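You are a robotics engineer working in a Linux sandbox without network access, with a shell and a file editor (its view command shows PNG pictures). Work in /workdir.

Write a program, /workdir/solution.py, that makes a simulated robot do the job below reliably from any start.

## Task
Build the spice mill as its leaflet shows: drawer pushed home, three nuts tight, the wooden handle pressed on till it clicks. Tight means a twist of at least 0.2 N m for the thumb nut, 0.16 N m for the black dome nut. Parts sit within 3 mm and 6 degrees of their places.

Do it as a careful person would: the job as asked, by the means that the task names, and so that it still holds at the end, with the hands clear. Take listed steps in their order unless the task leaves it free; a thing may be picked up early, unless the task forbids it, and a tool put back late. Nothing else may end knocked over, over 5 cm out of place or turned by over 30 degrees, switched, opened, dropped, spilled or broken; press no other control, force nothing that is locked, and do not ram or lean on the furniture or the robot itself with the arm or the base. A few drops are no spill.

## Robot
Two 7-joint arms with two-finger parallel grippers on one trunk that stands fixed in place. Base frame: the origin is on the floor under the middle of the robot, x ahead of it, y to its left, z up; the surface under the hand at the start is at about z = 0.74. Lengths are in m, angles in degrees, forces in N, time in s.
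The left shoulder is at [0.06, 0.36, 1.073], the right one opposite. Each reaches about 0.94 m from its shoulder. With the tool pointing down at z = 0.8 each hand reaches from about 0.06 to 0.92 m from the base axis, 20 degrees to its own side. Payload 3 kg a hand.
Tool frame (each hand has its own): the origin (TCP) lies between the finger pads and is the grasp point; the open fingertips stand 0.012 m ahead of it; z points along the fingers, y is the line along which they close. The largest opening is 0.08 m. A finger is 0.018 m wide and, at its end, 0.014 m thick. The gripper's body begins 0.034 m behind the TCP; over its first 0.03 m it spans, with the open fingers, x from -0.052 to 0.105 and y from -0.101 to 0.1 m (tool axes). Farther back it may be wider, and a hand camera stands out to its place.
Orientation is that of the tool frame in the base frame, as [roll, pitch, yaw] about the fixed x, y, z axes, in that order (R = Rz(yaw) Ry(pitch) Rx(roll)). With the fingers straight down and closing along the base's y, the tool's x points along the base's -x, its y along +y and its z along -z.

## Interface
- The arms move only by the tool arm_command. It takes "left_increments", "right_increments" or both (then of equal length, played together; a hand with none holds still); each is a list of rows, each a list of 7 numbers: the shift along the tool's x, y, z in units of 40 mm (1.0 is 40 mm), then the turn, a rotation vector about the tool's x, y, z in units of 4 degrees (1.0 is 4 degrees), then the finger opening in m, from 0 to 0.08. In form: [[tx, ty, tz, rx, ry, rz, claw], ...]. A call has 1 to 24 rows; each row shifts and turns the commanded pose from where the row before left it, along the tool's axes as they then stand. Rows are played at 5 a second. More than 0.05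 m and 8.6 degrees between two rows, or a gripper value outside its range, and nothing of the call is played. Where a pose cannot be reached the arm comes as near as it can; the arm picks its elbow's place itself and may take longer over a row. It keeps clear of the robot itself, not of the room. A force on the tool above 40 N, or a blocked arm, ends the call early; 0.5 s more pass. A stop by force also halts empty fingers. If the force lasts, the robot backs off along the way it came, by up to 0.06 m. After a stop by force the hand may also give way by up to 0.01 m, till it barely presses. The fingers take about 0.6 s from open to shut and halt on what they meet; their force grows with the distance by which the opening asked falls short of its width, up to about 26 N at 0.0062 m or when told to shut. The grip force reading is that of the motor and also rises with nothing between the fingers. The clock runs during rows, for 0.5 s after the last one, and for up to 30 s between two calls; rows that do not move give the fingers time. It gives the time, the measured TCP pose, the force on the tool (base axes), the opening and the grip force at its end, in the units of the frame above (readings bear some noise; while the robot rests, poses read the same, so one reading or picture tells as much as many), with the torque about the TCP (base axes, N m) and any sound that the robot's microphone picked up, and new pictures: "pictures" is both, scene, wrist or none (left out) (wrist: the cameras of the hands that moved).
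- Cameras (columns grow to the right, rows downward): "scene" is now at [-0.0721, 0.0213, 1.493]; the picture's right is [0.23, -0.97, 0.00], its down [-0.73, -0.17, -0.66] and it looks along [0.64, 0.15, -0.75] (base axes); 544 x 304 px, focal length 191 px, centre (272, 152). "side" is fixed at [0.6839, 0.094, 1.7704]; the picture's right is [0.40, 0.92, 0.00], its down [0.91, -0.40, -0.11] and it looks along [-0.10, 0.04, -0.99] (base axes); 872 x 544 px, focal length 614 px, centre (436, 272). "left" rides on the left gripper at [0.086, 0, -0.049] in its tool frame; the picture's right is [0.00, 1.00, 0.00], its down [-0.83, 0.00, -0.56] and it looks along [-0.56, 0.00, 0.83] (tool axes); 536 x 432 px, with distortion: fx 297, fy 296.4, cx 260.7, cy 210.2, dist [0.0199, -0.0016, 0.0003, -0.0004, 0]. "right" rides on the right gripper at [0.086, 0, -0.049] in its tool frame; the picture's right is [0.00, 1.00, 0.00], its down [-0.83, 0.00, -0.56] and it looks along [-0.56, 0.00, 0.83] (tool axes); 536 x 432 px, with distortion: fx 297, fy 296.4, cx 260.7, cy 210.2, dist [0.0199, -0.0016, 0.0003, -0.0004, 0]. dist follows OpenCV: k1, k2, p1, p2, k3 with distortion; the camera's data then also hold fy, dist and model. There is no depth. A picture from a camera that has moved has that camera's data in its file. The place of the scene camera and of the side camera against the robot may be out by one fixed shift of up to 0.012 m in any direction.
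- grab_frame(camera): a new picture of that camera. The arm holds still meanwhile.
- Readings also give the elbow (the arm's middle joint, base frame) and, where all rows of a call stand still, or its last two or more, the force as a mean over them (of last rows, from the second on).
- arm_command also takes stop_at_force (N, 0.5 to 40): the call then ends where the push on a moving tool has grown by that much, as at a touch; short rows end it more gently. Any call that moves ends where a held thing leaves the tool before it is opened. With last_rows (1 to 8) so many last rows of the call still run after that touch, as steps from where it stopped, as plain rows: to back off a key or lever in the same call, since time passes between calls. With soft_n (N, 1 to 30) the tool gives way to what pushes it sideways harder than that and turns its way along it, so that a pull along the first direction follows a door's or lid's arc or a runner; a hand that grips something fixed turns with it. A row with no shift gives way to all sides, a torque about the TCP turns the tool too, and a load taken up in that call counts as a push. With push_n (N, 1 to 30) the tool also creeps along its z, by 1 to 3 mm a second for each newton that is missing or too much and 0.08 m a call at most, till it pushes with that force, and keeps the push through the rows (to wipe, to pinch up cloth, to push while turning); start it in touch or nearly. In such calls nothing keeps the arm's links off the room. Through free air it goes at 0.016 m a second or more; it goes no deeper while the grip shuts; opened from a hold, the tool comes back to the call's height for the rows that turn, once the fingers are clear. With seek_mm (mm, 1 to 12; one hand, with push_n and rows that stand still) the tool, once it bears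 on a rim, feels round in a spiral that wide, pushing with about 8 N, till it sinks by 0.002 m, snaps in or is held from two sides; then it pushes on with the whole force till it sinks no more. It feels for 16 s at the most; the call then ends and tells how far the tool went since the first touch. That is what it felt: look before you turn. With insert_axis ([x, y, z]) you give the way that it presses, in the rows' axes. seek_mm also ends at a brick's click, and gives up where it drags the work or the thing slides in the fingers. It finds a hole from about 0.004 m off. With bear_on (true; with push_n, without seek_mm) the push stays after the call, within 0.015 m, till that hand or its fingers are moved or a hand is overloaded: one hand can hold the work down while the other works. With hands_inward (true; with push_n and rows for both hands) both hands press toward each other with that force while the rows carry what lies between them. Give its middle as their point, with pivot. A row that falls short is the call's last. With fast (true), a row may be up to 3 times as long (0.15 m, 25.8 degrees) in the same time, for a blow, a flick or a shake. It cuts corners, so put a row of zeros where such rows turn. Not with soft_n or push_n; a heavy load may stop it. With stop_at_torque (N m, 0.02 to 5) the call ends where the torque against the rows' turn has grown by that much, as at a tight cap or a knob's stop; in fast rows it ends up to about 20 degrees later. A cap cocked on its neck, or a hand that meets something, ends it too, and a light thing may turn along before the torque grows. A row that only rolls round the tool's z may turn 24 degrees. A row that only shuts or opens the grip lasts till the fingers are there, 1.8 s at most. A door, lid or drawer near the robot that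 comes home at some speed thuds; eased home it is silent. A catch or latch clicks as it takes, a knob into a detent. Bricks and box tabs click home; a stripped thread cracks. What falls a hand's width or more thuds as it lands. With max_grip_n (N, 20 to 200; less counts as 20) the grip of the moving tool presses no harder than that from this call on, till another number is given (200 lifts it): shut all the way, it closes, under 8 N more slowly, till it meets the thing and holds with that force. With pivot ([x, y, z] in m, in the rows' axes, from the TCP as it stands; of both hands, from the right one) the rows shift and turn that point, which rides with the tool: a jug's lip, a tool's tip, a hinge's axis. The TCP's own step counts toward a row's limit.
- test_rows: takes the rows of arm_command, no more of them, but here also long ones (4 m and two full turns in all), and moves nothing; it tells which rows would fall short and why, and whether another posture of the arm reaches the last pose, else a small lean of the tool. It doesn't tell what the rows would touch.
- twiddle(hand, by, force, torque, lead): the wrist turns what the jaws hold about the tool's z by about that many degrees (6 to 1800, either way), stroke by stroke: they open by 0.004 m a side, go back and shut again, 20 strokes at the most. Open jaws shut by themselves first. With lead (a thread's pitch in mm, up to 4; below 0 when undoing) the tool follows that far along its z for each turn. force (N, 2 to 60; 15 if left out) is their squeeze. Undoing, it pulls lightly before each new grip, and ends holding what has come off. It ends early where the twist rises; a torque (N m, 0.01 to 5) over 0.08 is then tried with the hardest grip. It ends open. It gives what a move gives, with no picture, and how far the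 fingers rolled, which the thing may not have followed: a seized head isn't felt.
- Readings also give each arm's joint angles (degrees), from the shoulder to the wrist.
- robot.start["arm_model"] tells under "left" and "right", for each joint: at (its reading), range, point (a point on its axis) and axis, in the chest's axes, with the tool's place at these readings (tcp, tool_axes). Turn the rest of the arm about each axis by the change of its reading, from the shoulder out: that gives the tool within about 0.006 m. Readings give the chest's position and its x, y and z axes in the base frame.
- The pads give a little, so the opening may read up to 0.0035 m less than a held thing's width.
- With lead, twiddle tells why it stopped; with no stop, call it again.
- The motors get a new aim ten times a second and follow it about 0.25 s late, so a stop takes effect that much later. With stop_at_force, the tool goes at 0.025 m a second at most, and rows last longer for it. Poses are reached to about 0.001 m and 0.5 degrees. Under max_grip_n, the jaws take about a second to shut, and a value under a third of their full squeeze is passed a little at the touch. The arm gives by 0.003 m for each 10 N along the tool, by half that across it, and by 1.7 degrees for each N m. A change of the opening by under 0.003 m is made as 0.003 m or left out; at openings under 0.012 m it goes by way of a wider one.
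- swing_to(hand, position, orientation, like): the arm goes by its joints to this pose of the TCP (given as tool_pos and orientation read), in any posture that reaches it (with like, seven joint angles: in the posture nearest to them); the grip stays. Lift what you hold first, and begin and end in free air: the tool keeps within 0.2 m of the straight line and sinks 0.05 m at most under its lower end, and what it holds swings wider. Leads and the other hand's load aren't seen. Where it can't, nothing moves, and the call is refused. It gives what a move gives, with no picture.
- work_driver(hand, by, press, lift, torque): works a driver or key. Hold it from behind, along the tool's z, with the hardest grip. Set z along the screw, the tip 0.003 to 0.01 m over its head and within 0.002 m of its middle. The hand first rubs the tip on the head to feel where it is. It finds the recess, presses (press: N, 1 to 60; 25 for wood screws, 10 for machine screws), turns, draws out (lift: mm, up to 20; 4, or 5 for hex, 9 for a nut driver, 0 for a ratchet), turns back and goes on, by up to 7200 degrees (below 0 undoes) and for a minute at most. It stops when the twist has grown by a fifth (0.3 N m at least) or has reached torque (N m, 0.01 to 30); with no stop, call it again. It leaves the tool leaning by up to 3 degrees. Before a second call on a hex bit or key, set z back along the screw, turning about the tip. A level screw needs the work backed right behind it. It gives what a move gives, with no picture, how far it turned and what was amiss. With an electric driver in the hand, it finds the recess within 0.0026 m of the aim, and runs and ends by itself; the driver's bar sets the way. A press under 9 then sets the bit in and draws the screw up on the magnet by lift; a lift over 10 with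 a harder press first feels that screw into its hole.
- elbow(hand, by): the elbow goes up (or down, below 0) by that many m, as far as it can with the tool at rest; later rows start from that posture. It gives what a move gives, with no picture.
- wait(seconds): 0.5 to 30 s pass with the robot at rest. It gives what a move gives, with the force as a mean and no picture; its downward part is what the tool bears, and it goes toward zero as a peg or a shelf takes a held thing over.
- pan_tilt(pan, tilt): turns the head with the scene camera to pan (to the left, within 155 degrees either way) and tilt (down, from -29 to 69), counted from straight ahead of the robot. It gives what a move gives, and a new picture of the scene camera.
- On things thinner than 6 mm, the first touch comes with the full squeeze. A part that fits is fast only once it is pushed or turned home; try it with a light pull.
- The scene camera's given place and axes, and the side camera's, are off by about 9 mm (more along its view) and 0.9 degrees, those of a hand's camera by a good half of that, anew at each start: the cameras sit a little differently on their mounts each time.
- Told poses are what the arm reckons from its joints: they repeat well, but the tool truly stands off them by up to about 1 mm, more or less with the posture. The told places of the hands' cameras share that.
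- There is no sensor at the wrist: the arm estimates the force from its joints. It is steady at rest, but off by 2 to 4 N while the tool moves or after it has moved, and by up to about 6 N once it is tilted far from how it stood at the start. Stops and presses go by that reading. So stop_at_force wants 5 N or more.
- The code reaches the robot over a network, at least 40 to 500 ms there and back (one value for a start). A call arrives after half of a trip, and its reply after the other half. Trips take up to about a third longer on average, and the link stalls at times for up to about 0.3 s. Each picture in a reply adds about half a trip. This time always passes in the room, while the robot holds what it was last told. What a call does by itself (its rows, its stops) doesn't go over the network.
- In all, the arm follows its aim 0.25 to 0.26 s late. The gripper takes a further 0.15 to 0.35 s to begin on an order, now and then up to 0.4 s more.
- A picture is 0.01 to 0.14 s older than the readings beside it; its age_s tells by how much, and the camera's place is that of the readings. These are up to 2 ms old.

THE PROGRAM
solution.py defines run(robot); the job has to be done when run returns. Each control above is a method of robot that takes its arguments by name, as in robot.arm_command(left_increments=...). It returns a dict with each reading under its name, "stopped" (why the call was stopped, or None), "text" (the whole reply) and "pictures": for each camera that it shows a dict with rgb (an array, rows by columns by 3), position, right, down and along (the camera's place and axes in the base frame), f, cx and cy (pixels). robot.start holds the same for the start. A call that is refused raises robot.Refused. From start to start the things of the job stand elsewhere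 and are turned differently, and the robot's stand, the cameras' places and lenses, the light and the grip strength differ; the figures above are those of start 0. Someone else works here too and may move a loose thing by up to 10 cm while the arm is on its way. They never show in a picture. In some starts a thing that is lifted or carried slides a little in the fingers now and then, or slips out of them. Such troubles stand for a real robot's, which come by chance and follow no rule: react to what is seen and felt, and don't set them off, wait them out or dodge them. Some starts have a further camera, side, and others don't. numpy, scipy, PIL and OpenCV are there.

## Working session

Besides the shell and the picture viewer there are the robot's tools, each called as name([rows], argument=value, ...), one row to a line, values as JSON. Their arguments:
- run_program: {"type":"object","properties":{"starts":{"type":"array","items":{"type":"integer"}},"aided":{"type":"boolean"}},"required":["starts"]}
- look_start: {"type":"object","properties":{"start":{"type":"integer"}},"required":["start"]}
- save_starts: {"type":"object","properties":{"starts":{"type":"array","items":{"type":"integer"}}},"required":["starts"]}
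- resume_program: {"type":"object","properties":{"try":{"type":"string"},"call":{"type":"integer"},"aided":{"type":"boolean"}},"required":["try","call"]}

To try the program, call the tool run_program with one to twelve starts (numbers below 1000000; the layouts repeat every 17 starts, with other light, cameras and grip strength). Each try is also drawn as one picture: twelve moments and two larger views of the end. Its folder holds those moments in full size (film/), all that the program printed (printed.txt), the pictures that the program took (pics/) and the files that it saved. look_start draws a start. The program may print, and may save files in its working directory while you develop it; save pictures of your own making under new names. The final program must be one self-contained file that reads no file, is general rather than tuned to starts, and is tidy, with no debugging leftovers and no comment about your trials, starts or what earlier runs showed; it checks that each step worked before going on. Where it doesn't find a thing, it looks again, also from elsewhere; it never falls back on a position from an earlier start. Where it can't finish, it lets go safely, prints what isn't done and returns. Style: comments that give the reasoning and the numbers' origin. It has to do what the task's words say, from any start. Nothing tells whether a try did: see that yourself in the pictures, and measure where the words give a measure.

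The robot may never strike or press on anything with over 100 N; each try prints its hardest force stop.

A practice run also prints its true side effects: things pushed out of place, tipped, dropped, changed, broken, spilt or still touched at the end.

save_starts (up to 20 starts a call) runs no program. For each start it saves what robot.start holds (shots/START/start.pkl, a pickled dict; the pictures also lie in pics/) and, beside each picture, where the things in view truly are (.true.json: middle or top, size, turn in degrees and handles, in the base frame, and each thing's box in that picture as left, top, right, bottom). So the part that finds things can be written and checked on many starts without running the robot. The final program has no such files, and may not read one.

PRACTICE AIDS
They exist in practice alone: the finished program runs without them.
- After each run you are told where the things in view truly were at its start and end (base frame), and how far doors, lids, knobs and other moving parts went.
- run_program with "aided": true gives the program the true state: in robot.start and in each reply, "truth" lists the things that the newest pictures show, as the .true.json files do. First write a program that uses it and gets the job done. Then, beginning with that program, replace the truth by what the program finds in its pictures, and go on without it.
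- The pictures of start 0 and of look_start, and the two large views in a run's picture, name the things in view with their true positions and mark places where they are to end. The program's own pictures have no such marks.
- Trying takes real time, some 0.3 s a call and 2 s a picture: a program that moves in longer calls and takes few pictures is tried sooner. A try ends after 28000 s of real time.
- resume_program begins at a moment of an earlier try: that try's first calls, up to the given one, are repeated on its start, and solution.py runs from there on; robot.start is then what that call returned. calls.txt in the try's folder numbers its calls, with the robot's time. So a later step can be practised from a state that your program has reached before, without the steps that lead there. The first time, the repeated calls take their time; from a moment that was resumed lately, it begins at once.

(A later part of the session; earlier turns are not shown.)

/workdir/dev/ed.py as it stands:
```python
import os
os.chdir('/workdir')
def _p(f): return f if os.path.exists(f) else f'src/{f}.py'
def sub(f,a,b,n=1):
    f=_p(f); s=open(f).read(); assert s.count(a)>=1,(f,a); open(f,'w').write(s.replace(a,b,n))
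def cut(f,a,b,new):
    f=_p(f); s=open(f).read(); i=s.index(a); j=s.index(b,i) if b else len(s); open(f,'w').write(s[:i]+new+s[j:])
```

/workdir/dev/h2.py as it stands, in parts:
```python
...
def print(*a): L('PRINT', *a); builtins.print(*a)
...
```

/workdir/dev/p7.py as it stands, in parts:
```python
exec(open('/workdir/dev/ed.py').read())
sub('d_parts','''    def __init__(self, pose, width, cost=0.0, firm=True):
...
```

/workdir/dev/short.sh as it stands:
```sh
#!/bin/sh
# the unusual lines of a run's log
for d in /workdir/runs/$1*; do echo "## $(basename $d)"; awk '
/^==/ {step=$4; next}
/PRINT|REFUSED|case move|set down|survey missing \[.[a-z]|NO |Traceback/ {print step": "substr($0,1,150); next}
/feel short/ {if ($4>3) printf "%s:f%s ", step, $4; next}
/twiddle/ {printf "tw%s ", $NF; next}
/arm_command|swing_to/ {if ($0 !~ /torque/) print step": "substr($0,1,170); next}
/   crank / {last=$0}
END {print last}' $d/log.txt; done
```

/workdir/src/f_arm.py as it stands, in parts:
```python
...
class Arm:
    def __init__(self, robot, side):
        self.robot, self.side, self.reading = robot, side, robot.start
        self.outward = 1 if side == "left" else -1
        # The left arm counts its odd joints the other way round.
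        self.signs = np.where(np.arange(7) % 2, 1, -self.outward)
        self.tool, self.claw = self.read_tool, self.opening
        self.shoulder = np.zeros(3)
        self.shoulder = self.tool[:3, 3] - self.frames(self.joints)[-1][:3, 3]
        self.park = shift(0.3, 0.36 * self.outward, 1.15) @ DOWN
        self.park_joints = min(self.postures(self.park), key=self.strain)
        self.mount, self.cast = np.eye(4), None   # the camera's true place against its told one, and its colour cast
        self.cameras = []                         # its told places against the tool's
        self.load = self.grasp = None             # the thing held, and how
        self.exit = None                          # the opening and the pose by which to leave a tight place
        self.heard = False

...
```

run_program(starts=[100,101,102,104,107,108], aided=true)

```text
start 100: the program ran to its end; ended at 1393 s after 533 calls; force stops 0; side effects: none; picture: runs/054_start100/film.png
truly, at the start (base frame, m): mill case middle [0.464, 0.091, 0.802], turned -95.0 degrees; mill drawer middle [0.451, -0.132, 0.758], turned -158.0 degrees; grinding ring middle [0.577, 0.301, 0.751], turned 113.0 degrees; mill spindle middle [0.513, 0.43, 0.792], turned -72.0 degrees; copper hopper middle [0.629, 0.167, 0.76], turned 127.0 degrees; bridge bar middle [0.603, -0.081, 0.758], turned -66.0 degrees; nylon washer middle [0.696, -0.006, 0.756], turned -66.0 degrees; steel collar middle [0.428, 0.269, 0.748], turned 100.0 degrees; red crank middle [0.788, 0.021, 0.761], turned -93.0 degrees; thumb nut middle [0.781, 0.06, 0.747], turned 108.0 degrees; thumb nut middle [0.668, 0.454, 0.747], turned 85.0 degrees; black dome nut middle [0.763, 0.388, 0.751],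 turned -156.0 degrees; wooden crank handle middle [0.764, 0.167, 0.753], turned -34.0 degrees; spindle holder middle [0.505, 0.35, 0.749], turned -90.0 degrees; mill parts rest middle [0.653, -0.058, 0.747], turned -66.0 degrees; brass post middle [0.5, -0.319, 0.787], turned -90.0 degrees
truly, at the end (base frame, m): mill case middle [0.463, 0.091, 0.802], turned -95.0 degrees; mill drawer middle [0.462, 0.061, 0.77], turned -95.0 degrees; grinding ring middle [0.464, 0.09, 0.807], turned 79.0 degrees; mill spindle middle [0.464, 0.091, 0.843], turned -95.0 degrees; copper hopper middle [0.464, 0.089, 0.824], turned 78.0 degrees; bridge bar middle [0.464, 0.09, 0.849], turned 85.0 degrees; nylon washer middle [0.464, 0.09, 0.855], turned -71.0 degrees; steel collar middle [0.464, 0.09, 0.865], turned 111.0 degrees; red crank middle [0.461, 0.051, 0.883], turned -94.0 degrees; thumb nut middle [0.469, 0.154, 0.86], turned 24.0 degrees; thumb nut middle [0.458, 0.028, 0.86], turned 4.0 degrees; black dome nut middle [0.464, 0.09, 0.895], turned 154.0 degrees; wooden crank handle middle [0.458, 0.007, 0.893], turned -94.0 degrees; brass post middle [0.5, -0.363, 0.787], turned -90.0 degrees; brass post middle [0.5, -0.319, 0.787], turned -90.0 degrees; brass post middle [0.5, -0.407, 0.787], turned -90.0 degrees
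Attempt 1 at the nut failed: no nut is in sight.
The mill is built. 532 calls, t=1393, cpu 118

start 101: the program ran to its end; ended at 1433 s after 622 calls; force stops 0; side effects: none; picture: runs/054_start101/film.png
truly, at the start (base frame, m): mill case middle [0.634, 0.225, 0.802], turned 96.0 degrees; mill drawer middle [0.475, -0.093, 0.758], turned -179.0 degrees; grinding ring middle [0.713, 0.024, 0.751], turned -176.0 degrees; mill spindle middle [0.438, 0.159, 0.792], turned 162.0 degrees; copper hopper middle [0.437, 0.035, 0.76], turned -90.0 degrees; bridge bar middle [0.668, -0.137, 0.758], turned -60.0 degrees; nylon washer middle [0.752, -0.053, 0.756], turned -60.0 degrees; steel collar middle [0.499, 0.153, 0.748], turned -101.0 degrees; red crank middle [0.763, 0.195, 0.766], turned 76.0 degrees; thumb nut middle [0.75, 0.307, 0.747], turned -142.0 degrees; thumb nut middle [0.76, 0.179, 0.747], turned 108.0 degrees; black dome nut middle [0.668, 0.485, 0.751], turned 41.0 degrees; wooden crank handle middle [0.611, 0.056, 0.753], turned -100.0 degrees; spindle holder middle [0.505, 0.35, 0.749], turned -90.0 degrees; brass post middle [0.5, -0.319, 0.787], turned -90.0 degrees; mill parts rest middle [0.715, -0.109, 0.747], turned -60.0 degrees
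truly, at the end (base frame, m): mill case middle [0.601, 0.291, 0.802], turned -105.0 degrees; mill drawer middle [0.593, 0.261, 0.77], turned -105.0 degrees; grinding ring middle [0.601, 0.291, 0.807], turned -111.0 degrees; mill spindle middle [0.602, 0.291, 0.843], turned 163.0 degrees; copper hopper middle [0.6, 0.29, 0.824], turned -85.0 degrees; bridge bar middle [0.602, 0.291, 0.849], turned -105.0 degrees; nylon washer middle [0.602, 0.292, 0.855], turned 58.0 degrees; steel collar middle [0.602, 0.292, 0.865], turned -73.0 degrees; red crank middle [0.59, 0.255, 0.883], turned -107.0 degrees; thumb nut middle [0.585, 0.23, 0.86], turned -177.0 degrees; thumb nut middle [0.618, 0.351, 0.86], turned 117.0 degrees; black dome nut middle [0.602, 0.292, 0.895], turned -60.0 degrees; wooden crank handle middle [0.577, 0.213, 0.894], turned -85.0 degrees; brass post middle [0.5, -0.363, 0.787], turned -90.0 degrees; brass post middle [0.5, -0.319, 0.787], turned -90.0 degrees; brass post middle [0.5, -0.407, 0.787], turned -90.0 degrees
Attempt 1 at the nut failed: no nut is in sight.
Attempt 2 at the nut failed: the nut slipped out of the fingers.
The mill is built. 622 calls, t=1433, cpu 168

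start 102: the program ran to its end; ended at 1455 s after 610 calls; force stops 0; side effects: none; picture: runs/054_start102/film.png
truly, at the start (base frame, m): mill case middle [0.585, 0.084, 0.802], turned -80.0 degrees; mill drawer middle [0.514, -0.1, 0.758], turned 93.0 degrees; grinding ring middle [0.69, 0.302, 0.751], turned -73.0 degrees; mill spindle middle [0.728, 0.156, 0.792], turned 79.0 degrees; copper hopper middle [0.43, 0.184, 0.76], turned 43.0 degrees; bridge bar middle [0.641, -0.142, 0.758], turned -91.0 degrees; nylon washer middle [0.757, -0.115, 0.756], turned -91.0 degrees; steel collar middle [0.751, 0.425, 0.748], turned -64.0 degrees; red crank middle [0.777, -0.14, 0.762], turned -122.0 degrees; thumb nut middle [0.577, 0.235, 0.747], turned 72.0 degrees; thumb nut middle [0.47, 0.429, 0.747], turned -26.0 degrees; black dome nut middle [0.659, 0.378, 0.751], turned -41.0 degrees; wooden crank handle middle [0.717, 0.056, 0.753], turned 128.0 degrees; spindle holder middle [0.505, 0.35, 0.749], turned -90.0 degrees; brass post middle [0.5, -0.319, 0.787], turned -90.0 degrees; brass post middle [0.5, -0.363, 0.787], turned -90.0 degrees
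truly, at the end (base frame, m): mill case middle [0.6, 0.124, 0.802], turned -105.0 degrees; mill drawer middle [0.592, 0.094, 0.77], turned -105.0 degrees; grinding ring middle [0.6, 0.122, 0.807], turned -74.0 degrees; mill spindle middle [0.6, 0.124, 0.843], turned -15.0 degrees; copper hopper middle [0.6, 0.122, 0.824], turned -32.0 degrees; bridge bar middle [0.6, 0.123, 0.849], turned -105.0 degrees; nylon washer middle [0.6, 0.124, 0.855], turned -76.0 degrees; steel collar middle [0.6, 0.124, 0.865], turned -96.0 degrees; red crank middle [0.591, 0.086, 0.883], turned -104.0 degrees; thumb nut middle [0.584, 0.063, 0.86], turned 7.0 degrees; thumb nut middle [0.616, 0.185, 0.86], turned -88.0 degrees; black dome nut middle [0.601, 0.124, 0.895], turned -111.0 degrees; wooden crank handle middle [0.58, 0.044, 0.894], turned -44.0 degrees; brass post middle [0.5, -0.363, 0.787], turned -90.0 degrees; brass post middle [0.5, -0.319, 0.787], turned -90.0 degrees; brass post middle [0.5, -0.407, 0.787], turned -90.0 degrees
Attempt 1 at the crank failed: the fingers closed to 0.0 mm, which is not the crank's width.
The mill is built. 609 calls, t=1455, cpu 190

start 104: the program ran to its end; ended at 1633 s after 576 calls; force stops 0; side effects: none; picture: runs/054_start104/film.png
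truly, at the start (base frame, m): mill case middle [0.48, 0.229, 0.802], turned -69.0 degrees; mill drawer middle [0.401, 0.021, 0.758], turned 156.0 degrees; grinding ring middle [0.664, 0.179, 0.751], turned -7.0 degrees; mill spindle middle [0.555, 0.477, 0.792], turned -56.0 degrees; copper hopper middle [0.84, 0.546, 0.76], turned -19.0 degrees; bridge bar middle [0.651, -0.005, 0.758], turned -104.0 degrees; nylon washer middle [0.77, -0.003, 0.756], turned -104.0 degrees; steel collar middle [0.737, 0.497, 0.748], turned 134.0 degrees; red crank middle [0.731, -0.083, 0.761], turned -104.0 degrees; thumb nut middle [0.669, 0.495, 0.747], turned -137.0 degrees; thumb nut middle [0.598, 0.162, 0.747], turned 46.0 degrees; black dome nut middle [0.899, 0.429, 0.751], turned -152.0 degrees; wooden crank handle middle [0.651, 0.245, 0.753], turned -162.0 degrees; mill parts rest middle [0.704, -0.018, 0.747], turned -104.0 degrees; spindle holder middle [0.596, 0.443, 0.749], turned -103.0 degrees; brass post middle [0.55, -0.219, 0.787], turned -90.0 degrees
truly, at the end (base frame, m): mill case middle [0.479, 0.229, 0.802], turned -69.0 degrees; mill drawer middle [0.49, 0.2, 0.77], turned -69.0 degrees; grinding ring middle [0.479, 0.229, 0.807], turned 14.0 degrees; mill spindle middle [0.479, 0.23, 0.843], turned 110.0 degrees; copper hopper middle [0.479, 0.228, 0.824], turned 63.0 degrees; bridge bar middle [0.48, 0.229, 0.849], turned 111.0 degrees; nylon washer middle [0.479, 0.23, 0.855], turned 20.0 degrees; steel collar middle [0.479, 0.23, 0.865], turned 93.0 degrees; red crank middle [0.492, 0.194, 0.883], turned -70.0 degrees; thumb nut middle [0.456, 0.288, 0.86], turned 61.0 degrees; thumb nut middle [0.502, 0.17, 0.86], turned 37.0 degrees;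 black dome nut middle [0.479, 0.23, 0.894], turned -66.0 degrees; wooden crank handle middle [0.507, 0.153, 0.894], turned -69.0 degrees; brass post middle [0.55, -0.351, 0.787], turned -90.0 degrees; brass post middle [0.55, -0.307, 0.787], turned -90.0 degrees
Attempt 1 at the nut failed: the fingers closed to 0.0 mm, which is not the nut's width.
The mill is built. 574 calls, t=1632, cpu 127

start 107: the program ran to its end; ended at 1043 s after 526 calls; force stops 0; side effects: none; picture: runs/054_start107/film.png
truly, at the start (base frame, m): mill case middle [0.51, -0.015, 0.802], turned 1.0 degrees; mill drawer middle [0.415, 0.21, 0.758], turned -95.0 degrees; grinding ring middle [0.662, 0.349, 0.751], turned -114.0 degrees; mill spindle middle [0.556, 0.363, 0.792], turned -174.0 degrees; copper hopper middle [0.693, 0.13, 0.76], turned -175.0 degrees; bridge bar middle [0.626, -0.148, 0.758], turned -91.0 degrees; nylon washer middle [0.741, -0.121, 0.756], turned -91.0 degrees; steel collar middle [0.642, 0.22, 0.748], turned -61.0 degrees; red crank middle [0.725, -0.074, 0.751], turned -149.0 degrees; thumb nut middle [0.411, 0.472, 0.747], turned -54.0 degrees; thumb nut middle [0.764, 0.282, 0.747], turned 68.0 degrees; black dome nut middle [0.531, 0.206, 0.751], turned 154.0 degrees; wooden crank handle middle [0.642, 0.044, 0.753], turned 69.0 degrees; spindle holder middle [0.505, 0.35, 0.749], turned -90.0 degrees; brass post middle [0.5, -0.319, 0.787], turned -90.0 degrees; mill parts rest middle [0.681, -0.149, 0.747], turned -91.0 degrees
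truly, at the end (base frame, m): mill case middle [0.465, -0.045, 0.802], turned -61.0 degrees; mill drawer middle [0.479, -0.072, 0.77], turned -61.0 degrees; grinding ring middle [0.464, -0.045, 0.807], turned -159.0 degrees; mill spindle middle [0.465, -0.045, 0.843], turned 141.0 degrees; copper hopper middle [0.465, -0.046, 0.824], turned 124.0 degrees; bridge bar middle [0.464, -0.045, 0.849], turned -61.0 degrees; nylon washer middle [0.74, -0.125, 0.751], turned -95.0 degrees; steel collar middle [0.642, 0.22, 0.748], turned -61.0 degrees; red crank middle [0.725, -0.074, 0.751], turned -149.0 degrees; thumb nut middle [0.495, -0.1, 0.86], turned 87.0 degrees; thumb nut middle [0.669, -0.122, 0.753], turned -79.0 degrees; black dome nut middle [0.531, 0.206, 0.751], turned 154.0 degrees; wooden crank handle middle [0.531, -0.023, 0.752], turned -134.0 degrees; brass post middle [0.5, -0.363, 0.787], turned -90.0 degrees; brass post middle [0.5, -0.319, 0.787], turned -90.0 degrees; brass post middle [0.5, -0.407, 0.787], turned -90.0 degrees
Attempt 1 at the nut failed: the nut slipped out of the fingers.
Attempt 2 at the nut failed: the nut slipped out of the fingers.
Attempt 1 at the nut failed: no hand can get at the nut.
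Attempt 2 at the nut failed: no hand can get at the nut.
Attempt 3 at the nut failed: no hand can get at the nut.
Attempt 4 at the nut failed: no hand can get at the nut.
Not done: nut, washer, collar, crank, dome, handle 524 calls, t=1043, cpu 247

start 108: the program ran to its end; ended at 3 s after 6 calls; force stops 0; side effects: none; picture: runs/054_start108/film.png
truly, at the start (base frame, m): mill case middle [0.551, 0.094, 0.802], turned 6.0 degrees; mill drawer middle [0.762, 0.077, 0.758], turned -84.0 degrees; grinding ring middle [0.361, 0.152, 0.751], turned -131.0 degrees; mill spindle middle [0.7, 0.439, 0.792], turned -148.0 degrees; copper hopper middle [0.743, 0.253, 0.76], turned 13.0 degrees; bridge bar middle [0.553, -0.17, 0.758], turned -69.0 degrees; nylon washer middle [0.649, -0.101, 0.756], turned -69.0 degrees; steel collar middle [0.381, 0.301, 0.748], turned 57.0 degrees; red crank middle [0.495, -0.018, 0.751], turned 160.0 degrees; thumb nut middle [0.774, 0.429, 0.747], turned 71.0 degrees; thumb nut middle [0.499, 0.465, 0.747], turned 136.0 degrees; black dome nut middle [0.64, 0.394, 0.751], turned 90.0 degrees; wooden crank handle middle [0.637, 0.226, 0.753], turned 49.0 degrees; spindle holder middle [0.505, 0.35, 0.749], turned -90.0 degrees; mill parts rest middle [0.604, -0.15, 0.747], turned -69.0 degrees; brass post middle [0.5, -0.319, 0.787], turned -90.0 degrees
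truly, at the end (base frame, m): mill case middle [0.551, 0.094, 0.802], turned 6.0 degrees; mill drawer middle [0.762, 0.077, 0.758], turned -84.0 degrees; grinding ring middle [0.361, 0.152, 0.751], turned -131.0 degrees; mill spindle middle [0.7, 0.439, 0.792], turned -148.0 degrees; copper hopper middle [0.743, 0.253, 0.76], turned 13.0 degrees; bridge bar middle [0.553, -0.17, 0.758], turned -69.0 degrees; nylon washer middle [0.649, -0.101, 0.756], turned -69.0 degrees; steel collar middle [0.381, 0.301, 0.748], turned 57.0 degrees; red crank middle [0.495, -0.018, 0.751], turned 160.0 degrees; thumb nut middle [0.774, 0.429, 0.747], turned 71.0 degrees; thumb nut middle [0.499, 0.465, 0.747], turned 136.0 degrees; black dome nut middle [0.64, 0.394, 0.751], turned 90.0 degrees; wooden crank handle middle [0.637, 0.226, 0.753], turned 49.0 degrees; mill parts rest middle [0.604, -0.15, 0.747], turned -69.0 degrees; brass post middle [0.5, -0.319, 0.787], turned -90.0 degrees; brass post middle [0.5, -0.363, 0.787], turned -90.0 degrees
Attempt 1 at the drawer failed: the right arm refused: 0.0802 is not a number from 0 to 0.08.
Attempt 2 at the drawer failed: the right arm refused: 0.0802 is not a number from 0 to 0.08.
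Attempt 3 at the drawer failed: the right arm refused: 0.0802 is not a number from 0 to 0.08.
Attempt 4 at the drawer failed: the right arm refused: 0.0802 is not a number from 0 to 0.08.
The right arm stays where it is: the right arm refused: 0.0802 is not a number from 0 to 0.08.
Not done: drawer, ring, spindle, hopper, bar, nut, nut, washer, collar, crank, dome, handle 1 calls, t=3, cpu 0
```

```bash
cd /workdir; python3 - <<'EOF'
exec(open('/workdir/dev/ed.py').read())
sub('f_arm','self.tool, self.claw = self.read_tool, self.opening','self.tool, self.claw = self.read_tool, min(self.opening, 0.08)')
EOF
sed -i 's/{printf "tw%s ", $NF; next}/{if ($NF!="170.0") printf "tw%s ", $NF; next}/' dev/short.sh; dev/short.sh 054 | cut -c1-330
```

```text
## 054_start100
:   #46 survey missing ['nut'] [0.464 0.09 ] -95
drawer:   case move None
drawer: REFUSED swing_to it found no way there; nothing moved
drawer:f58.4 drawer:f5.1 nut:f7.8 nut:f8.5 nut:f8.4 nut:f8.0 nut:f6.8 tw128.0 tw2.0 nut:   #231 set down
nut: PRINT Attempt 1 at the nut failed: no nut is in sight.
tw128.0 tw76.0 handle:f12.5 handle:f13.8 handle:     #526 arm_command right [-4.2, -2.7, 24.5] None snap 
handle: PRINT The mill is built. 532 calls, t=1393, cpu 118
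   crank 0.5 d-s -111 s-c -1 c-m 1
## 054_start101
:   #47 survey missing ['nut'] [0.635 0.225] 96
drawer:   case move (array([0.6  , 0.285]), -105, 'left')
drawer:   case moved [0.602 0.284] -105.0
drawer:   case move None
drawer:f61.8 drawer:f8.7 drawer:f4.1 hopper:f3.7 tw17.0 tw139.0 nut:f3.9 nut:   #238 set down
nut: PRINT Attempt 1 at the nut failed: no nut is in sight.
nut:     #302 swing_to left [0.9, 2.5, 1.3] stopped (left hand): the held thing left the tool; the commanded pose is now the measured one  
nut: PRINT Attempt 2 at the nut failed: the nut slipped out of the fingers.
nut:f8.3 nut:f6.4 nut:f7.9 nut:f7.3 nut:f7.9 nut:f6.8 tw129.0 tw12.0 crank:f9.7 handle:f12.3 handle:f3.5 handle:     #616 arm_command left [-3.6, 1.3, 25.5] None snap 
handle: PRINT The mill is built. 622 calls, t=1433, cpu 168
   crank -1.4 d-s 137 s-c 0 c-m -2
## 054_start102
drawer:   case move (array([0.6 , 0.12]), -105, 'right')
drawer:   case moved [0.601 0.121] -104.9
drawer:   case move None
drawer:   #73 set down
drawer:f68.7 drawer:f4.5 spindle:f6.9 spindle:f6.7 spindle:f6.3 spindle:f6.8 spindle:f4.6 hopper:f3.5 tw129.0 tw2.0 nut:f7.7 nut:f8.8 nut:f8.8 nut:f8.4 nut:f8.7 nut:f7.8 nut:f7.2 nut:f6.8 nut:f8.5 nut:f8.1 nut:f8.2 nut:f8.2 nut:f8.2 nut:f8.4 nut:f8.4 tw129.0 tw17.0 crank: PRINT Attempt 1 at the crank failed: the fingers closed t
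crank:f9.0 handle: REFUSED swing_to it found no way there; nothing moved
handle:     #603 arm_command right [-2.5, -5.8, 25.5] None snap 
handle: PRINT The mill is built. 609 calls, t=1455, cpu 190
   crank 0.7 d-s -96 s-c -1 c-m 1
## 054_start104
drawer:   case move None
drawer: REFUSED swing_to it found no way there; nothing moved
drawer: REFUSED swing_to it found no way there; nothing moved
drawer:f5.4 hopper:f3.3 nut:f3.1 tw128.0 tw29.0 nut: PRINT Attempt 1 at the nut failed: the fingers closed to 0.0 mm, which is not the nut's width.
tw156.0 tw2.0 collar:f11.9 crank:f10.9 crank:f7.8 crank:f10.4 dome:   #425 set down
dome:f3.3 handle:f10.1 handle:f11.7 handle:f9.8 handle:     #568 arm_command left [-2.4, 2.9, 25.8] None snap 
handle: PRINT The mill is built. 574 calls, t=1632, cpu 127
   crank -1.0 d-s -176 s-c 0 c-m -1
## 054_start107
drawer:   case move (array([ 0.465, -0.045]), -60, 'right')
drawer:   case moved [ 0.465 -0.044] -60.4
drawer:   case move None
drawer:f67.5 drawer:f67.6 drawer:f67.5 drawer:f5.2 spindle:f3.4 nut:     #173 swing_to left [-15.4, -29.3, 14.5] stopped (left hand): the held thing left the tool; the commanded pose is now the measured one  
nut: PRINT Attempt 1 at the nut failed: the nut slipped out of the fingers.
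nut:     #235 swing_to left [-17.5, -16.7, 10.6] stopped (left hand): the held thing left the tool; the commanded pose is now the measured one  
nut: PRINT Attempt 2 at the nut failed: the nut slipped out of the fingers.
nut:   #281 survey missing ['washer', 'handle'] [ 0.464 -0.042] -60
nut: REFUSED swing_to it found no way there; nothing moved
nut: REFUSED swing_to it found no way there; nothing moved
tw128.0 tw17.0 nut: PRINT Attempt 1 at the nut failed: no hand can get at the nut.
nut:   #408 survey missing ['washer', 'handle'] [ 0.464 -0.044] -61
nut: PRINT Attempt 2 at the nut failed: no hand can get at the nut.
nut:   #460 survey missing ['washer', 'handle'] [ 0.464 -0.044] -61
nut: PRINT Attempt 3 at the nut failed: no hand can get at the nut.
nut:   #512 survey missing ['washer', 'handle'] [ 0.464 -0.044] -61
nut: PRINT Attempt 4 at the nut failed: no hand can get at the nut.
nut: PRINT Not done: nut, washer, collar, crank, dome, handle 524 calls, t=1043, cpu 247

## 054_start108
: REFUSED arm_command 0.0802 is not a number from 0 to 0.08
: PRINT Attempt 1 at the drawer failed: the right arm refused: 0.0802 is not a number from 0 to 0.08.
: REFUSED arm_command 0.0802 is not a number from 0 to 0.08
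: PRINT Attempt 2 at the drawer failed: the right arm refused: 0.0802 is not a number from 0 to 0.08.
: REFUSED arm_command 0.0802 is not a number from 0 to 0.08
: PRINT Attempt 3 at the drawer failed: the right arm refused: 0.0802 is not a number from 0 to 0.08.
: REFUSED arm_command 0.0802 is not a number from 0 to 0.08
: PRINT Attempt 4 at the drawer failed: the right arm refused: 0.0802 is not a number from 0 to 0.08.
: REFUSED arm_command 0.0802 is not a number from 0 to 0.08
: PRINT The right arm stays where it is: the right arm refused: 0.0802 is not a number from 0 to 0.08.
: PRINT Not done: drawer, ring, spindle, hopper, bar, nut, nut, washer, collar, crank, dome, handle 1 calls, t=3, cpu 0
```

View /workdir/runs/054_start107/film.png

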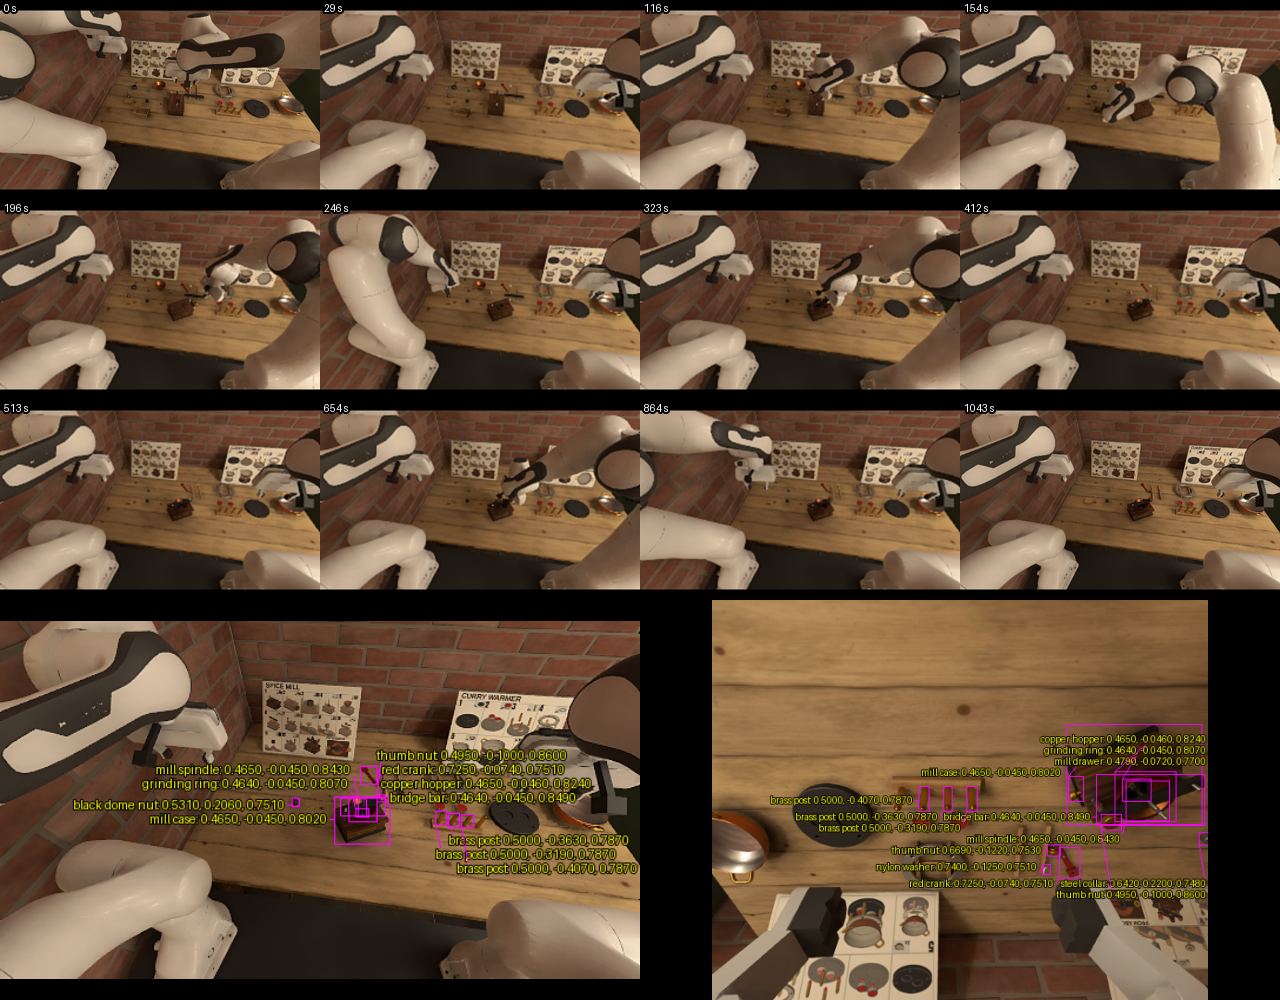

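```bash
cd /workdir/dev; cat tr.py; python3 tr.py 054_start107 168 176 | cut -c1-260; python3 tr.py 054_start107 229 238| cut -c1-260; grep -n "#16[0-9]\|#17[0-9]\|#2[23][0-9]" ../runs/054_start107/log.txt | cut -c1-200; sed -n '170,175p;232,237p' ../runs/054_start107/calls.txt
```

```text
import sys,glob,pickle,numpy as np
d=glob.glob(f'/workdir/runs/{sys.argv[1]}*')[0]; a,b=int(sys.argv[2]),int(sys.argv[3])
for n,k,h,q,p,e,f,like,st in pickle.load(open(d+'/trace.pkl','rb')):
    if a<=n<=b: print(n,k[:5],h[0],np.round(q).astype(int).tolist(),np.round(p,3).tolist(),'elbow',np.round(e,3).tolist(),f,(st or '')[:50])
169 arm_c l [4, 44, 2, 100, 2, 24, -12] [0.755, 0.285, 0.797] elbow [0.337, 0.336, 1.244] [0.0, -1.0, 0.6] 
170 arm_c l [4, 50, 2, 96, 2, 22, -11] [0.763, 0.283, 0.758] elbow [0.353, 0.334, 1.214] [-1.1, -0.4, 0.6] 
171 arm_c l [4, 50, 2, 96, 2, 22, -11] [0.764, 0.283, 0.758] elbow [0.354, 0.334, 1.213] [-2.0, -0.2, 1.4] 
172 arm_c l [4, 47, 2, 97, 2, 24, -11] [0.764, 0.283, 0.778] elbow [0.347, 0.335, 1.226] [-1.8, -0.5, -0.9] 
173 swing l [21, 34, 8, 106, 5, 28, -31] [0.655, 0.024, 0.869] elbow [0.284, 0.263, 1.289] [-15.4, -29.3, 14.5] stopped (left hand): the held thing left the tool;
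174 swing l [-4, -17, 3, 142, 10, 80, 17] [0.405, 0.331, 1.028] elbow [0.045, 0.354, 1.399] [-0.9, 1.0, -4.2] 
175 arm_c l [-4, -17, 3, 141, 10, 80, 17] [0.405, 0.331, 1.028] elbow [0.046, 0.354, 1.399] [-0.8, 0.8, -4.2] 
229 arm_c l [16, 43, 0, 91, 0, 46, 1] [0.73, 0.17, 0.831] elbow [0.326, 0.285, 1.247] [-0.9, 1.7, 0.2] 
231 arm_c l [16, 46, 0, 91, 0, 42, 1] [0.729, 0.17, 0.797] elbow [0.335, 0.282, 1.231] [-0.7, 0.0, 0.8] 
232 arm_c l [16, 51, 0, 89, 0, 39, 1] [0.73, 0.169, 0.757] elbow [0.347, 0.279, 1.206] [0.2, 0.6, 0.0] 
233 arm_c l [16, 51, 0, 89, 0, 39, 1] [0.73, 0.169, 0.757] elbow [0.347, 0.279, 1.206] [0.1, 0.2, 0.2] 
234 arm_c l [16, 49, 0, 90, 0, 41, 1] [0.729, 0.17, 0.777] elbow [0.341, 0.281, 1.219] [-1.3, 2.2, -0.5] 
235 swing l [29, 31, 12, 104, -6, 45, -6] [0.56, -0.067, 0.893] elbow [0.254, 0.233, 1.303] [-17.5, -16.7, 10.6] stopped (left hand): the held thing left the tool;
236 swing l [6, -21, -1, 145, 4, 82, 9] [0.376, 0.315, 1.028] elbow [0.023, 0.365, 1.398] [0.1, 2.3, -2.1] 
237 arm_c l [6, -21, -1, 145, 4, 82, 9] [0.376, 0.315, 1.028] elbow [0.024, 0.365, 1.398] [0.1, 2.3, -2.1] 
57:    #161 feel short 1.7
58:   #164 measure casex6 1v edge 0.56 col 0.61 ok err [-1.0, 1.5, 0.4] yaw -0.3 tilt 0/0
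59:   #164 measure barx1 1v edge 0.77 col 0.88 ok err [-0.4, 1.2, 0.0] yaw -0.3 tilt 0/0
61:== #164 t=328 nut
62:   #168 measure nutx1 1v edge 0.73 col 0.81 ok err [-0.9, 1.1, 0.5] tilt 0/0
63:  #172 took nut left lean 12 width 26.1 cost 0.3
64:    #173 swing_to left [-15.4, -29.3, 14.5] stopped (left hand): the held thing left the tool; the commanded pose is now the measured one  
66:   #220 measure casex6 5v edge 0.60 col 0.58 ok err [-1.0, 1.5, 0.4] yaw -0.1 tilt 0/0
67:  #220 survey missing [] [ 0.464 -0.042] -60
68:== #220 t=397 nut
69:  #227 examined nut err [0.1, 0.5, 0.5] tilt 0/0 heading 0
70:   #230 measure nutx1 1v edge 0.72 col 0.85 ok err [-0.8, 0.9, 0.5] tilt 0/0
71:  #234 took nut left lean 0 width 26.1 cost 0.2
72:    #235 swing_to left [-17.5, -16.7, 10.6] stopped (left hand): the held thing left the tool; the commanded pose is now the measured one  
170 343.7 s arm_command
171 344.9 s arm_command
172 346.5 s arm_command
173 348.1 s swing_to
174 350.4 s swing_to
175 351.8 s arm_command
232 436.8 s arm_command
233 438.0 s arm_command
234 440.4 s arm_command
235 441.9 s swing_to
236 445.0 s swing_to
237 446.6 s arm_command
```

```bash
cd /workdir; grep -H "slipped\|left the tool" runs/0[345]*/log.txt runs/047*/printed.txt | cut -c1-175 | sed 's/runs.//; s/.log.txt//' ; ls -d runs/04[2-7]* runs/054* | wc -l
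```

```text
033_start15:    #100 swing_to left [-13.2, -19.4, 10.9] stopped (left hand): the held thing left the tool; the commanded pose is now the measured one  
033_start15:PRINT Attempt 1 failed: the ring slipped out of the fingers.
034_start17:    #272 arm_command left [-1.6, 2.2, 0.1] stopped in row 5 (left hand): the held thing left the tool; the commanded pose is now the measured one  
034_start17:PRINT Attempt 1 at the bar failed: the bar slipped out of the fingers.
035_start10:    #201 swing_to left [-1.2, -0.3, 1.1] stopped (left hand): the held thing left the tool; the commanded pose is now the measured one  
035_start10:PRINT Attempt 1 at the nut failed: the nut slipped out of the fingers.
035_start10:    #320 swing_to left [-2.1, -1.3, 2.9] stopped (left hand): the held thing left the tool; the commanded pose is now the measured one  
035_start10:PRINT Attempt 1 at the collar failed: the collar slipped out of the fingers.
041_start1:    #111 arm_command left [0.5, -0.8, -1.0] stopped in row 4 (left hand): the held thing left the tool; the commanded pose is now the measured one  
041_start1:PRINT Attempt 1 at the ring failed: the left arm fell short of its aim: stopped in row 4 (left hand): the held thing left the tool; the commanded pose 
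041_start1:PRINT Attempt 2 at the ring failed: the ring slipped out of the fingers.
044_start28:    #310 arm_command left [-0.9, 0.5, -0.3] stopped in row 5 (left hand): the held thing left the tool; the commanded pose is now the measured one  
044_start28:PRINT Attempt 3 at the drawer failed: the drawer slipped out of the fingers.
045_start22:    #116 swing_to left [-0.4, -0.1, 0.2] stopped (left hand): the held thing left the tool; the commanded pose is now the measured one  
045_start22:PRINT Attempt 1 at the spindle failed: the spindle slipped out of the fingers.
045_start29:    #95 swing_to left [-0.4, -0.1, 0.9] stopped (left hand): the held thing left the tool; the commanded pose is now the measured one  
045_start29:PRINT Attempt 1 at the ring failed: the ring slipped out of the fingers.
045_start29:    #223 swing_to left [-1.3, -0.9, 1.9] stopped (left hand): the held thing left the tool; the commanded pose is now the measured one  
045_start29:PRINT Attempt 1 at the spindle failed: the spindle slipped out of the fingers.
045_start30:    #139 arm_command right [0.7, 0.7, -1.0] stopped in row 5 (right hand): the held thing left the tool; the commanded pose is now the measured one  
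045_start30:PRINT Attempt 1 at the bar failed: the bar slipped out of the fingers.
045_start30:    #279 swing_to left [-4.9, -24.7, 6.9] stopped (left hand): the held thing left the tool; the commanded pose is now the measured one  
045_start30:PRINT Attempt 1 at the collar failed: the collar slipped out of the fingers.
046_start34:    #80 swing_to left [0.8, 0.0, -1.8] stopped (left hand): the held thing left the tool; the commanded pose is now the measured one  
046_start34:PRINT Attempt 1 at the drawer failed: the drawer slipped out of the fingers.
046_start34:    #285 swing_to left [1.6, -1.0, 1.7] stopped (left hand): the held thing left the tool; the commanded pose is now the measured one  
046_start34:PRINT Attempt 1 at the nut failed: the nut slipped out of the fingers.
046_start44:    #68 swing_to right [-0.9, 0.0, 2.3] stopped (right hand): the held thing left the tool; the commanded pose is now the measured one  
046_start44:PRINT Attempt 1 at the drawer failed: the drawer slipped out of the fingers.
054_start101:    #302 swing_to left [0.9, 2.5, 1.3] stopped (left hand): the held thing left the tool; the commanded pose is now the measured one  
054_start101:PRINT Attempt 2 at the nut failed: the nut slipped out of the fingers.
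054_start107:    #173 swing_to left [-15.4, -29.3, 14.5] stopped (left hand): the held thing left the tool; the commanded pose is now the measured one  
054_start107:PRINT Attempt 1 at the nut failed: the nut slipped out of the fingers.
054_start107:    #235 swing_to left [-17.5, -16.7, 10.6] stopped (left hand): the held thing left the tool; the commanded pose is now the measured one  
054_start107:PRINT Attempt 2 at the nut failed: the nut slipped out of the fingers.
29
```

```bash
cd /workdir; python3 - <<'EOF'
import cv2,numpy as np,json,glob,os
d='/workdir/runs/054_start107/pics/'
fs=sorted(glob.glob(d+'*.png'),key=lambda f:int(os.path.basename(f).split('_')[0]))
ims=[]
for P,n in(((.669,-.122,.753),3),((.74,-.125,.751),3),((.531,-.023,.752),3)):
    c=[]
    for f in fs[-40:]:
        j=json.load(open(f[:-4]+'.json')); v=np.array(P)-j['position']; z=v@j['along']; u=(j['cx']+j['f']*(v@j['right'])/z, j['cy']+j['f']*(v@j['down'])/z)
        if z>0 and 40<u[0]<500 and 40<u[1]<300: c.append((np.linalg.norm(v),f,u,z))
    for dist,f,u,z in sorted(c)[:n]:
        s=400/(297*.13/z); M=np.array([[s,0,200-s*u[0]],[0,s,200-s*u[1]]]); ims.append(np.clip(cv2.warpAffine(cv2.imread(f),M,(400,400),flags=cv2.INTER_CUBIC)*1.3,0,255).astype(np.uint8))
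cv2.imwrite('/workdir/pics/m.png',np.vstack([np.hstack(ims[i:i+3]) for i in range(0,9,3)]))
EOF
```

```text
(no output)
```

View /workdir/pics/m.png

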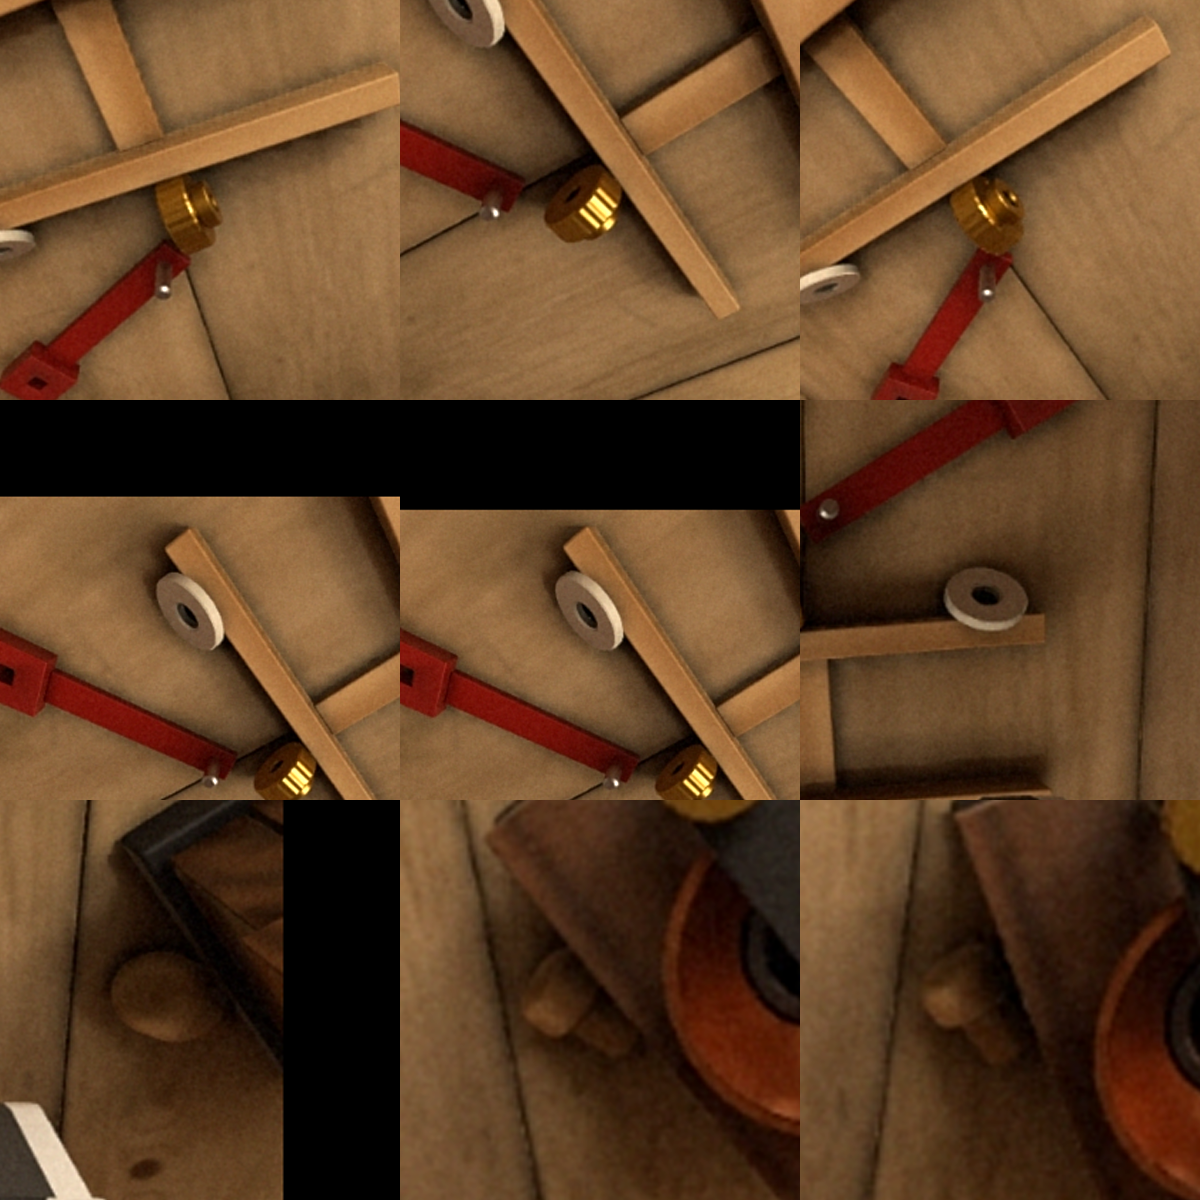

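```bash
cd /workdir; python3 - <<'EOF'
import pickle,glob,numpy as np
rows=[]
for d in glob.glob('runs/054_start10[0124]'):
    t={int(l.split()[0]):float(l.split()[1]) for l in open(d+'/calls.txt') if l[0].isdigit()}
    last={}
    for n,k,h,q,p,e,f,like,st in pickle.load(open(d+'/trace.pkl','rb')):
        if k=='swing_to' and h in last and n-1 in t: rows.append((np.linalg.norm(np.subtract(p,last[h][1])),np.abs(np.subtract(q,last[h][0])).max(),t[n]-t[n-1]))
        last[h]=q,p
rows=np.array(rows)
for lo,hi in((0,5),(5,10),(10,20),(20,40),(40,60),(60,100),(100,150),(150,400)):
    r=rows[(rows[:,1]>=lo)&(rows[:,1]<hi)]
    if len(r): print(lo,hi,len(r),'dist',np.median(r[:,0]).round(3),'dq',np.median(r[:,1]).round(1),'tmin',np.percentile(r[:,2],10).round(2),'tmed',np.median(r[:,2]).round(2))
EOF
grep -h -B1 -A1 "in hand" runs/054_start10[0124]/log.txt | grep -A2 "casex[67]\|casex8" | cut -c1-150 | head -60
```

```text
0 5 31 dist 0.025 dq 3.2 tmin 0.9 tmed 1.1
5 10 25 dist 0.05 dq 6.7 tmin 1.0 tmed 1.1
10 20 47 dist 0.119 dq 14.9 tmin 1.2 tmed 1.5
20 40 132 dist 0.106 dq 31.5 tmin 1.6 tmed 2.0
40 60 104 dist 0.098 dq 48.5 tmin 2.0 tmed 2.3
60 100 86 dist 0.357 dq 75.8 tmin 2.85 tmed 3.75
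100 150 48 dist 0.534 dq 116.9 tmin 3.8 tmed 4.3
150 400 18 dist 0.097 dq 172.9 tmin 4.87 tmed 5.75
   #150 measure casex6 1v edge 0.46 col 0.65 ok err [1.0, -0.9, -0.6] yaw -0.1 tilt 0/0
   #150 in hand [-0.2, -0.2, -0.6] [0.0, 1.3, 0.0] ev 0.59 err [-0.2, -0.0, 0.1] tilt 1/0
    #152 feel short 7.8
--
   #301 measure casex7 1v edge 0.48 col 0.36 ok err [-0.3, -0.6, -0.0] yaw -0.0 tilt 0/0
   #301 in hand [0.7, -0.2, -1.1] [0.0, 0.0, 0.0] ev 0.44 err [-0.1, 0.6, 0.2] tilt 0/0
    #303 feel short 1.9
--
   #364 measure casex8 1v edge 0.52 col 0.57 ok err [0.5, -1.3, -0.5] yaw 0.5 tilt 0/0
   #364 in hand [-1.1, -0.2, -0.6] [0.0, 0.7, 0.0] ev 0.13 err [0.2, -0.8, -0.5] tilt 1/0
    #367 feel short 1.6
--
   #169 measure casex6 1v edge 0.61 col 0.64 ok err [-0.3, 0.1, -0.1] yaw -0.0 tilt 0/0
   #169 in hand [-0.1, -0.1, 0.9] [0.0, 1.1, 0.0] ev 0.51 err [-0.4, 0.0, -0.3] tilt 1/0
    #171 feel short 2.1
--
   #369 measure casex7 1v edge 0.48 col 0.65 ok err [0.4, -0.0, -0.8] yaw -0.6 tilt 0/0
   #369 in hand [0.0, -0.1, -0.3] [0.0, 0.6, 0.0] ev 0.59 err [0.2, -0.7, -0.2] tilt 0/0
    #371 feel short 8.3
--
   #450 measure casex8 1v edge 0.66 col 0.60 ok err [0.5, -1.0, -1.4] yaw -0.3 tilt 0/0
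   #450 in hand [-1.5, -0.1, -1.0] [0.0, 1.4, 0.1] ev 0.03 err [0.7, -0.4, -1.2] tilt 1/0
    #453 feel short 1.8
--
   #193 measure casex6 1v edge 0.46 col 0.42 ok err [0.8, 0.4, -0.8] yaw 0.2 tilt 0/0
   #193 in hand [-0.4, 0.1, -0.2] [-0.0, -0.3, -0.0] ev 0.52 err [0.4, 0.1, -0.7] tilt 0/0
    #195 feel short 2.6
--
   #256 measure casex7 1v edge 0.56 col 0.63 ok err [1.1, -0.1, -0.9] yaw -0.0 tilt 0/0
   #256 in hand [-0.1, 0.1, -0.5] [0.0, 0.7, 0.0] ev 0.54 err [0.1, 0.1, 0.3] tilt 1/0
    #258 feel short 7.7
--
   #366 measure casex8 1v edge 0.50 col 0.51 ok err [0.1, -1.2, -0.5] yaw 0.6 tilt 0/0
   #366 in hand [-0.8, 0.1, -0.7] [0.0, 0.7, 0.0] ev 0.04 err [1.7, -0.5, -1.2] tilt 1/1
    #369 feel short 1.9
--
   #141 measure casex6 1v edge 0.58 col 0.66 ok err [-0.5, 0.3, -0.4] yaw -0.3 tilt 0/0
--
   #152 measure casex6 1v edge 0.44 col 0.47 ok err [-0.5, 0.6, -1.0] yaw -0.2 tilt 0/0
   #152 in hand [-0.5, -0.1, -0.8] [0.0, 0.5, 0.0] ev 0.39 err [-0.1, -0.7, -0.0] tilt 1/0
    #154 feel short 3.1
--
   #280 measure casex7 1v edge 0.50 col 0.51 ok err [0.1, -1.6, -0.8] yaw -0.2 tilt 0/0
   #280 in hand [0.0, -0.3, -0.1] [0.0, 0.5, 0.0] ev 0.57 err [-0.2, -0.3, 0.1] tilt 0/0
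    #282 feel short 3.0
--
   #355 measure casex8 1v edge 0.67 col 0.57 ok err [0.8, -1.3, -1.0] yaw -0.0 tilt 0/0
   #355 in hand [-0.6, -0.6, -0.0] [0.1, -0.9, 0.1] ev 0.03 err [0.0, -1.3, -1.4] tilt 1/0
    #357 feel short 2.0
```

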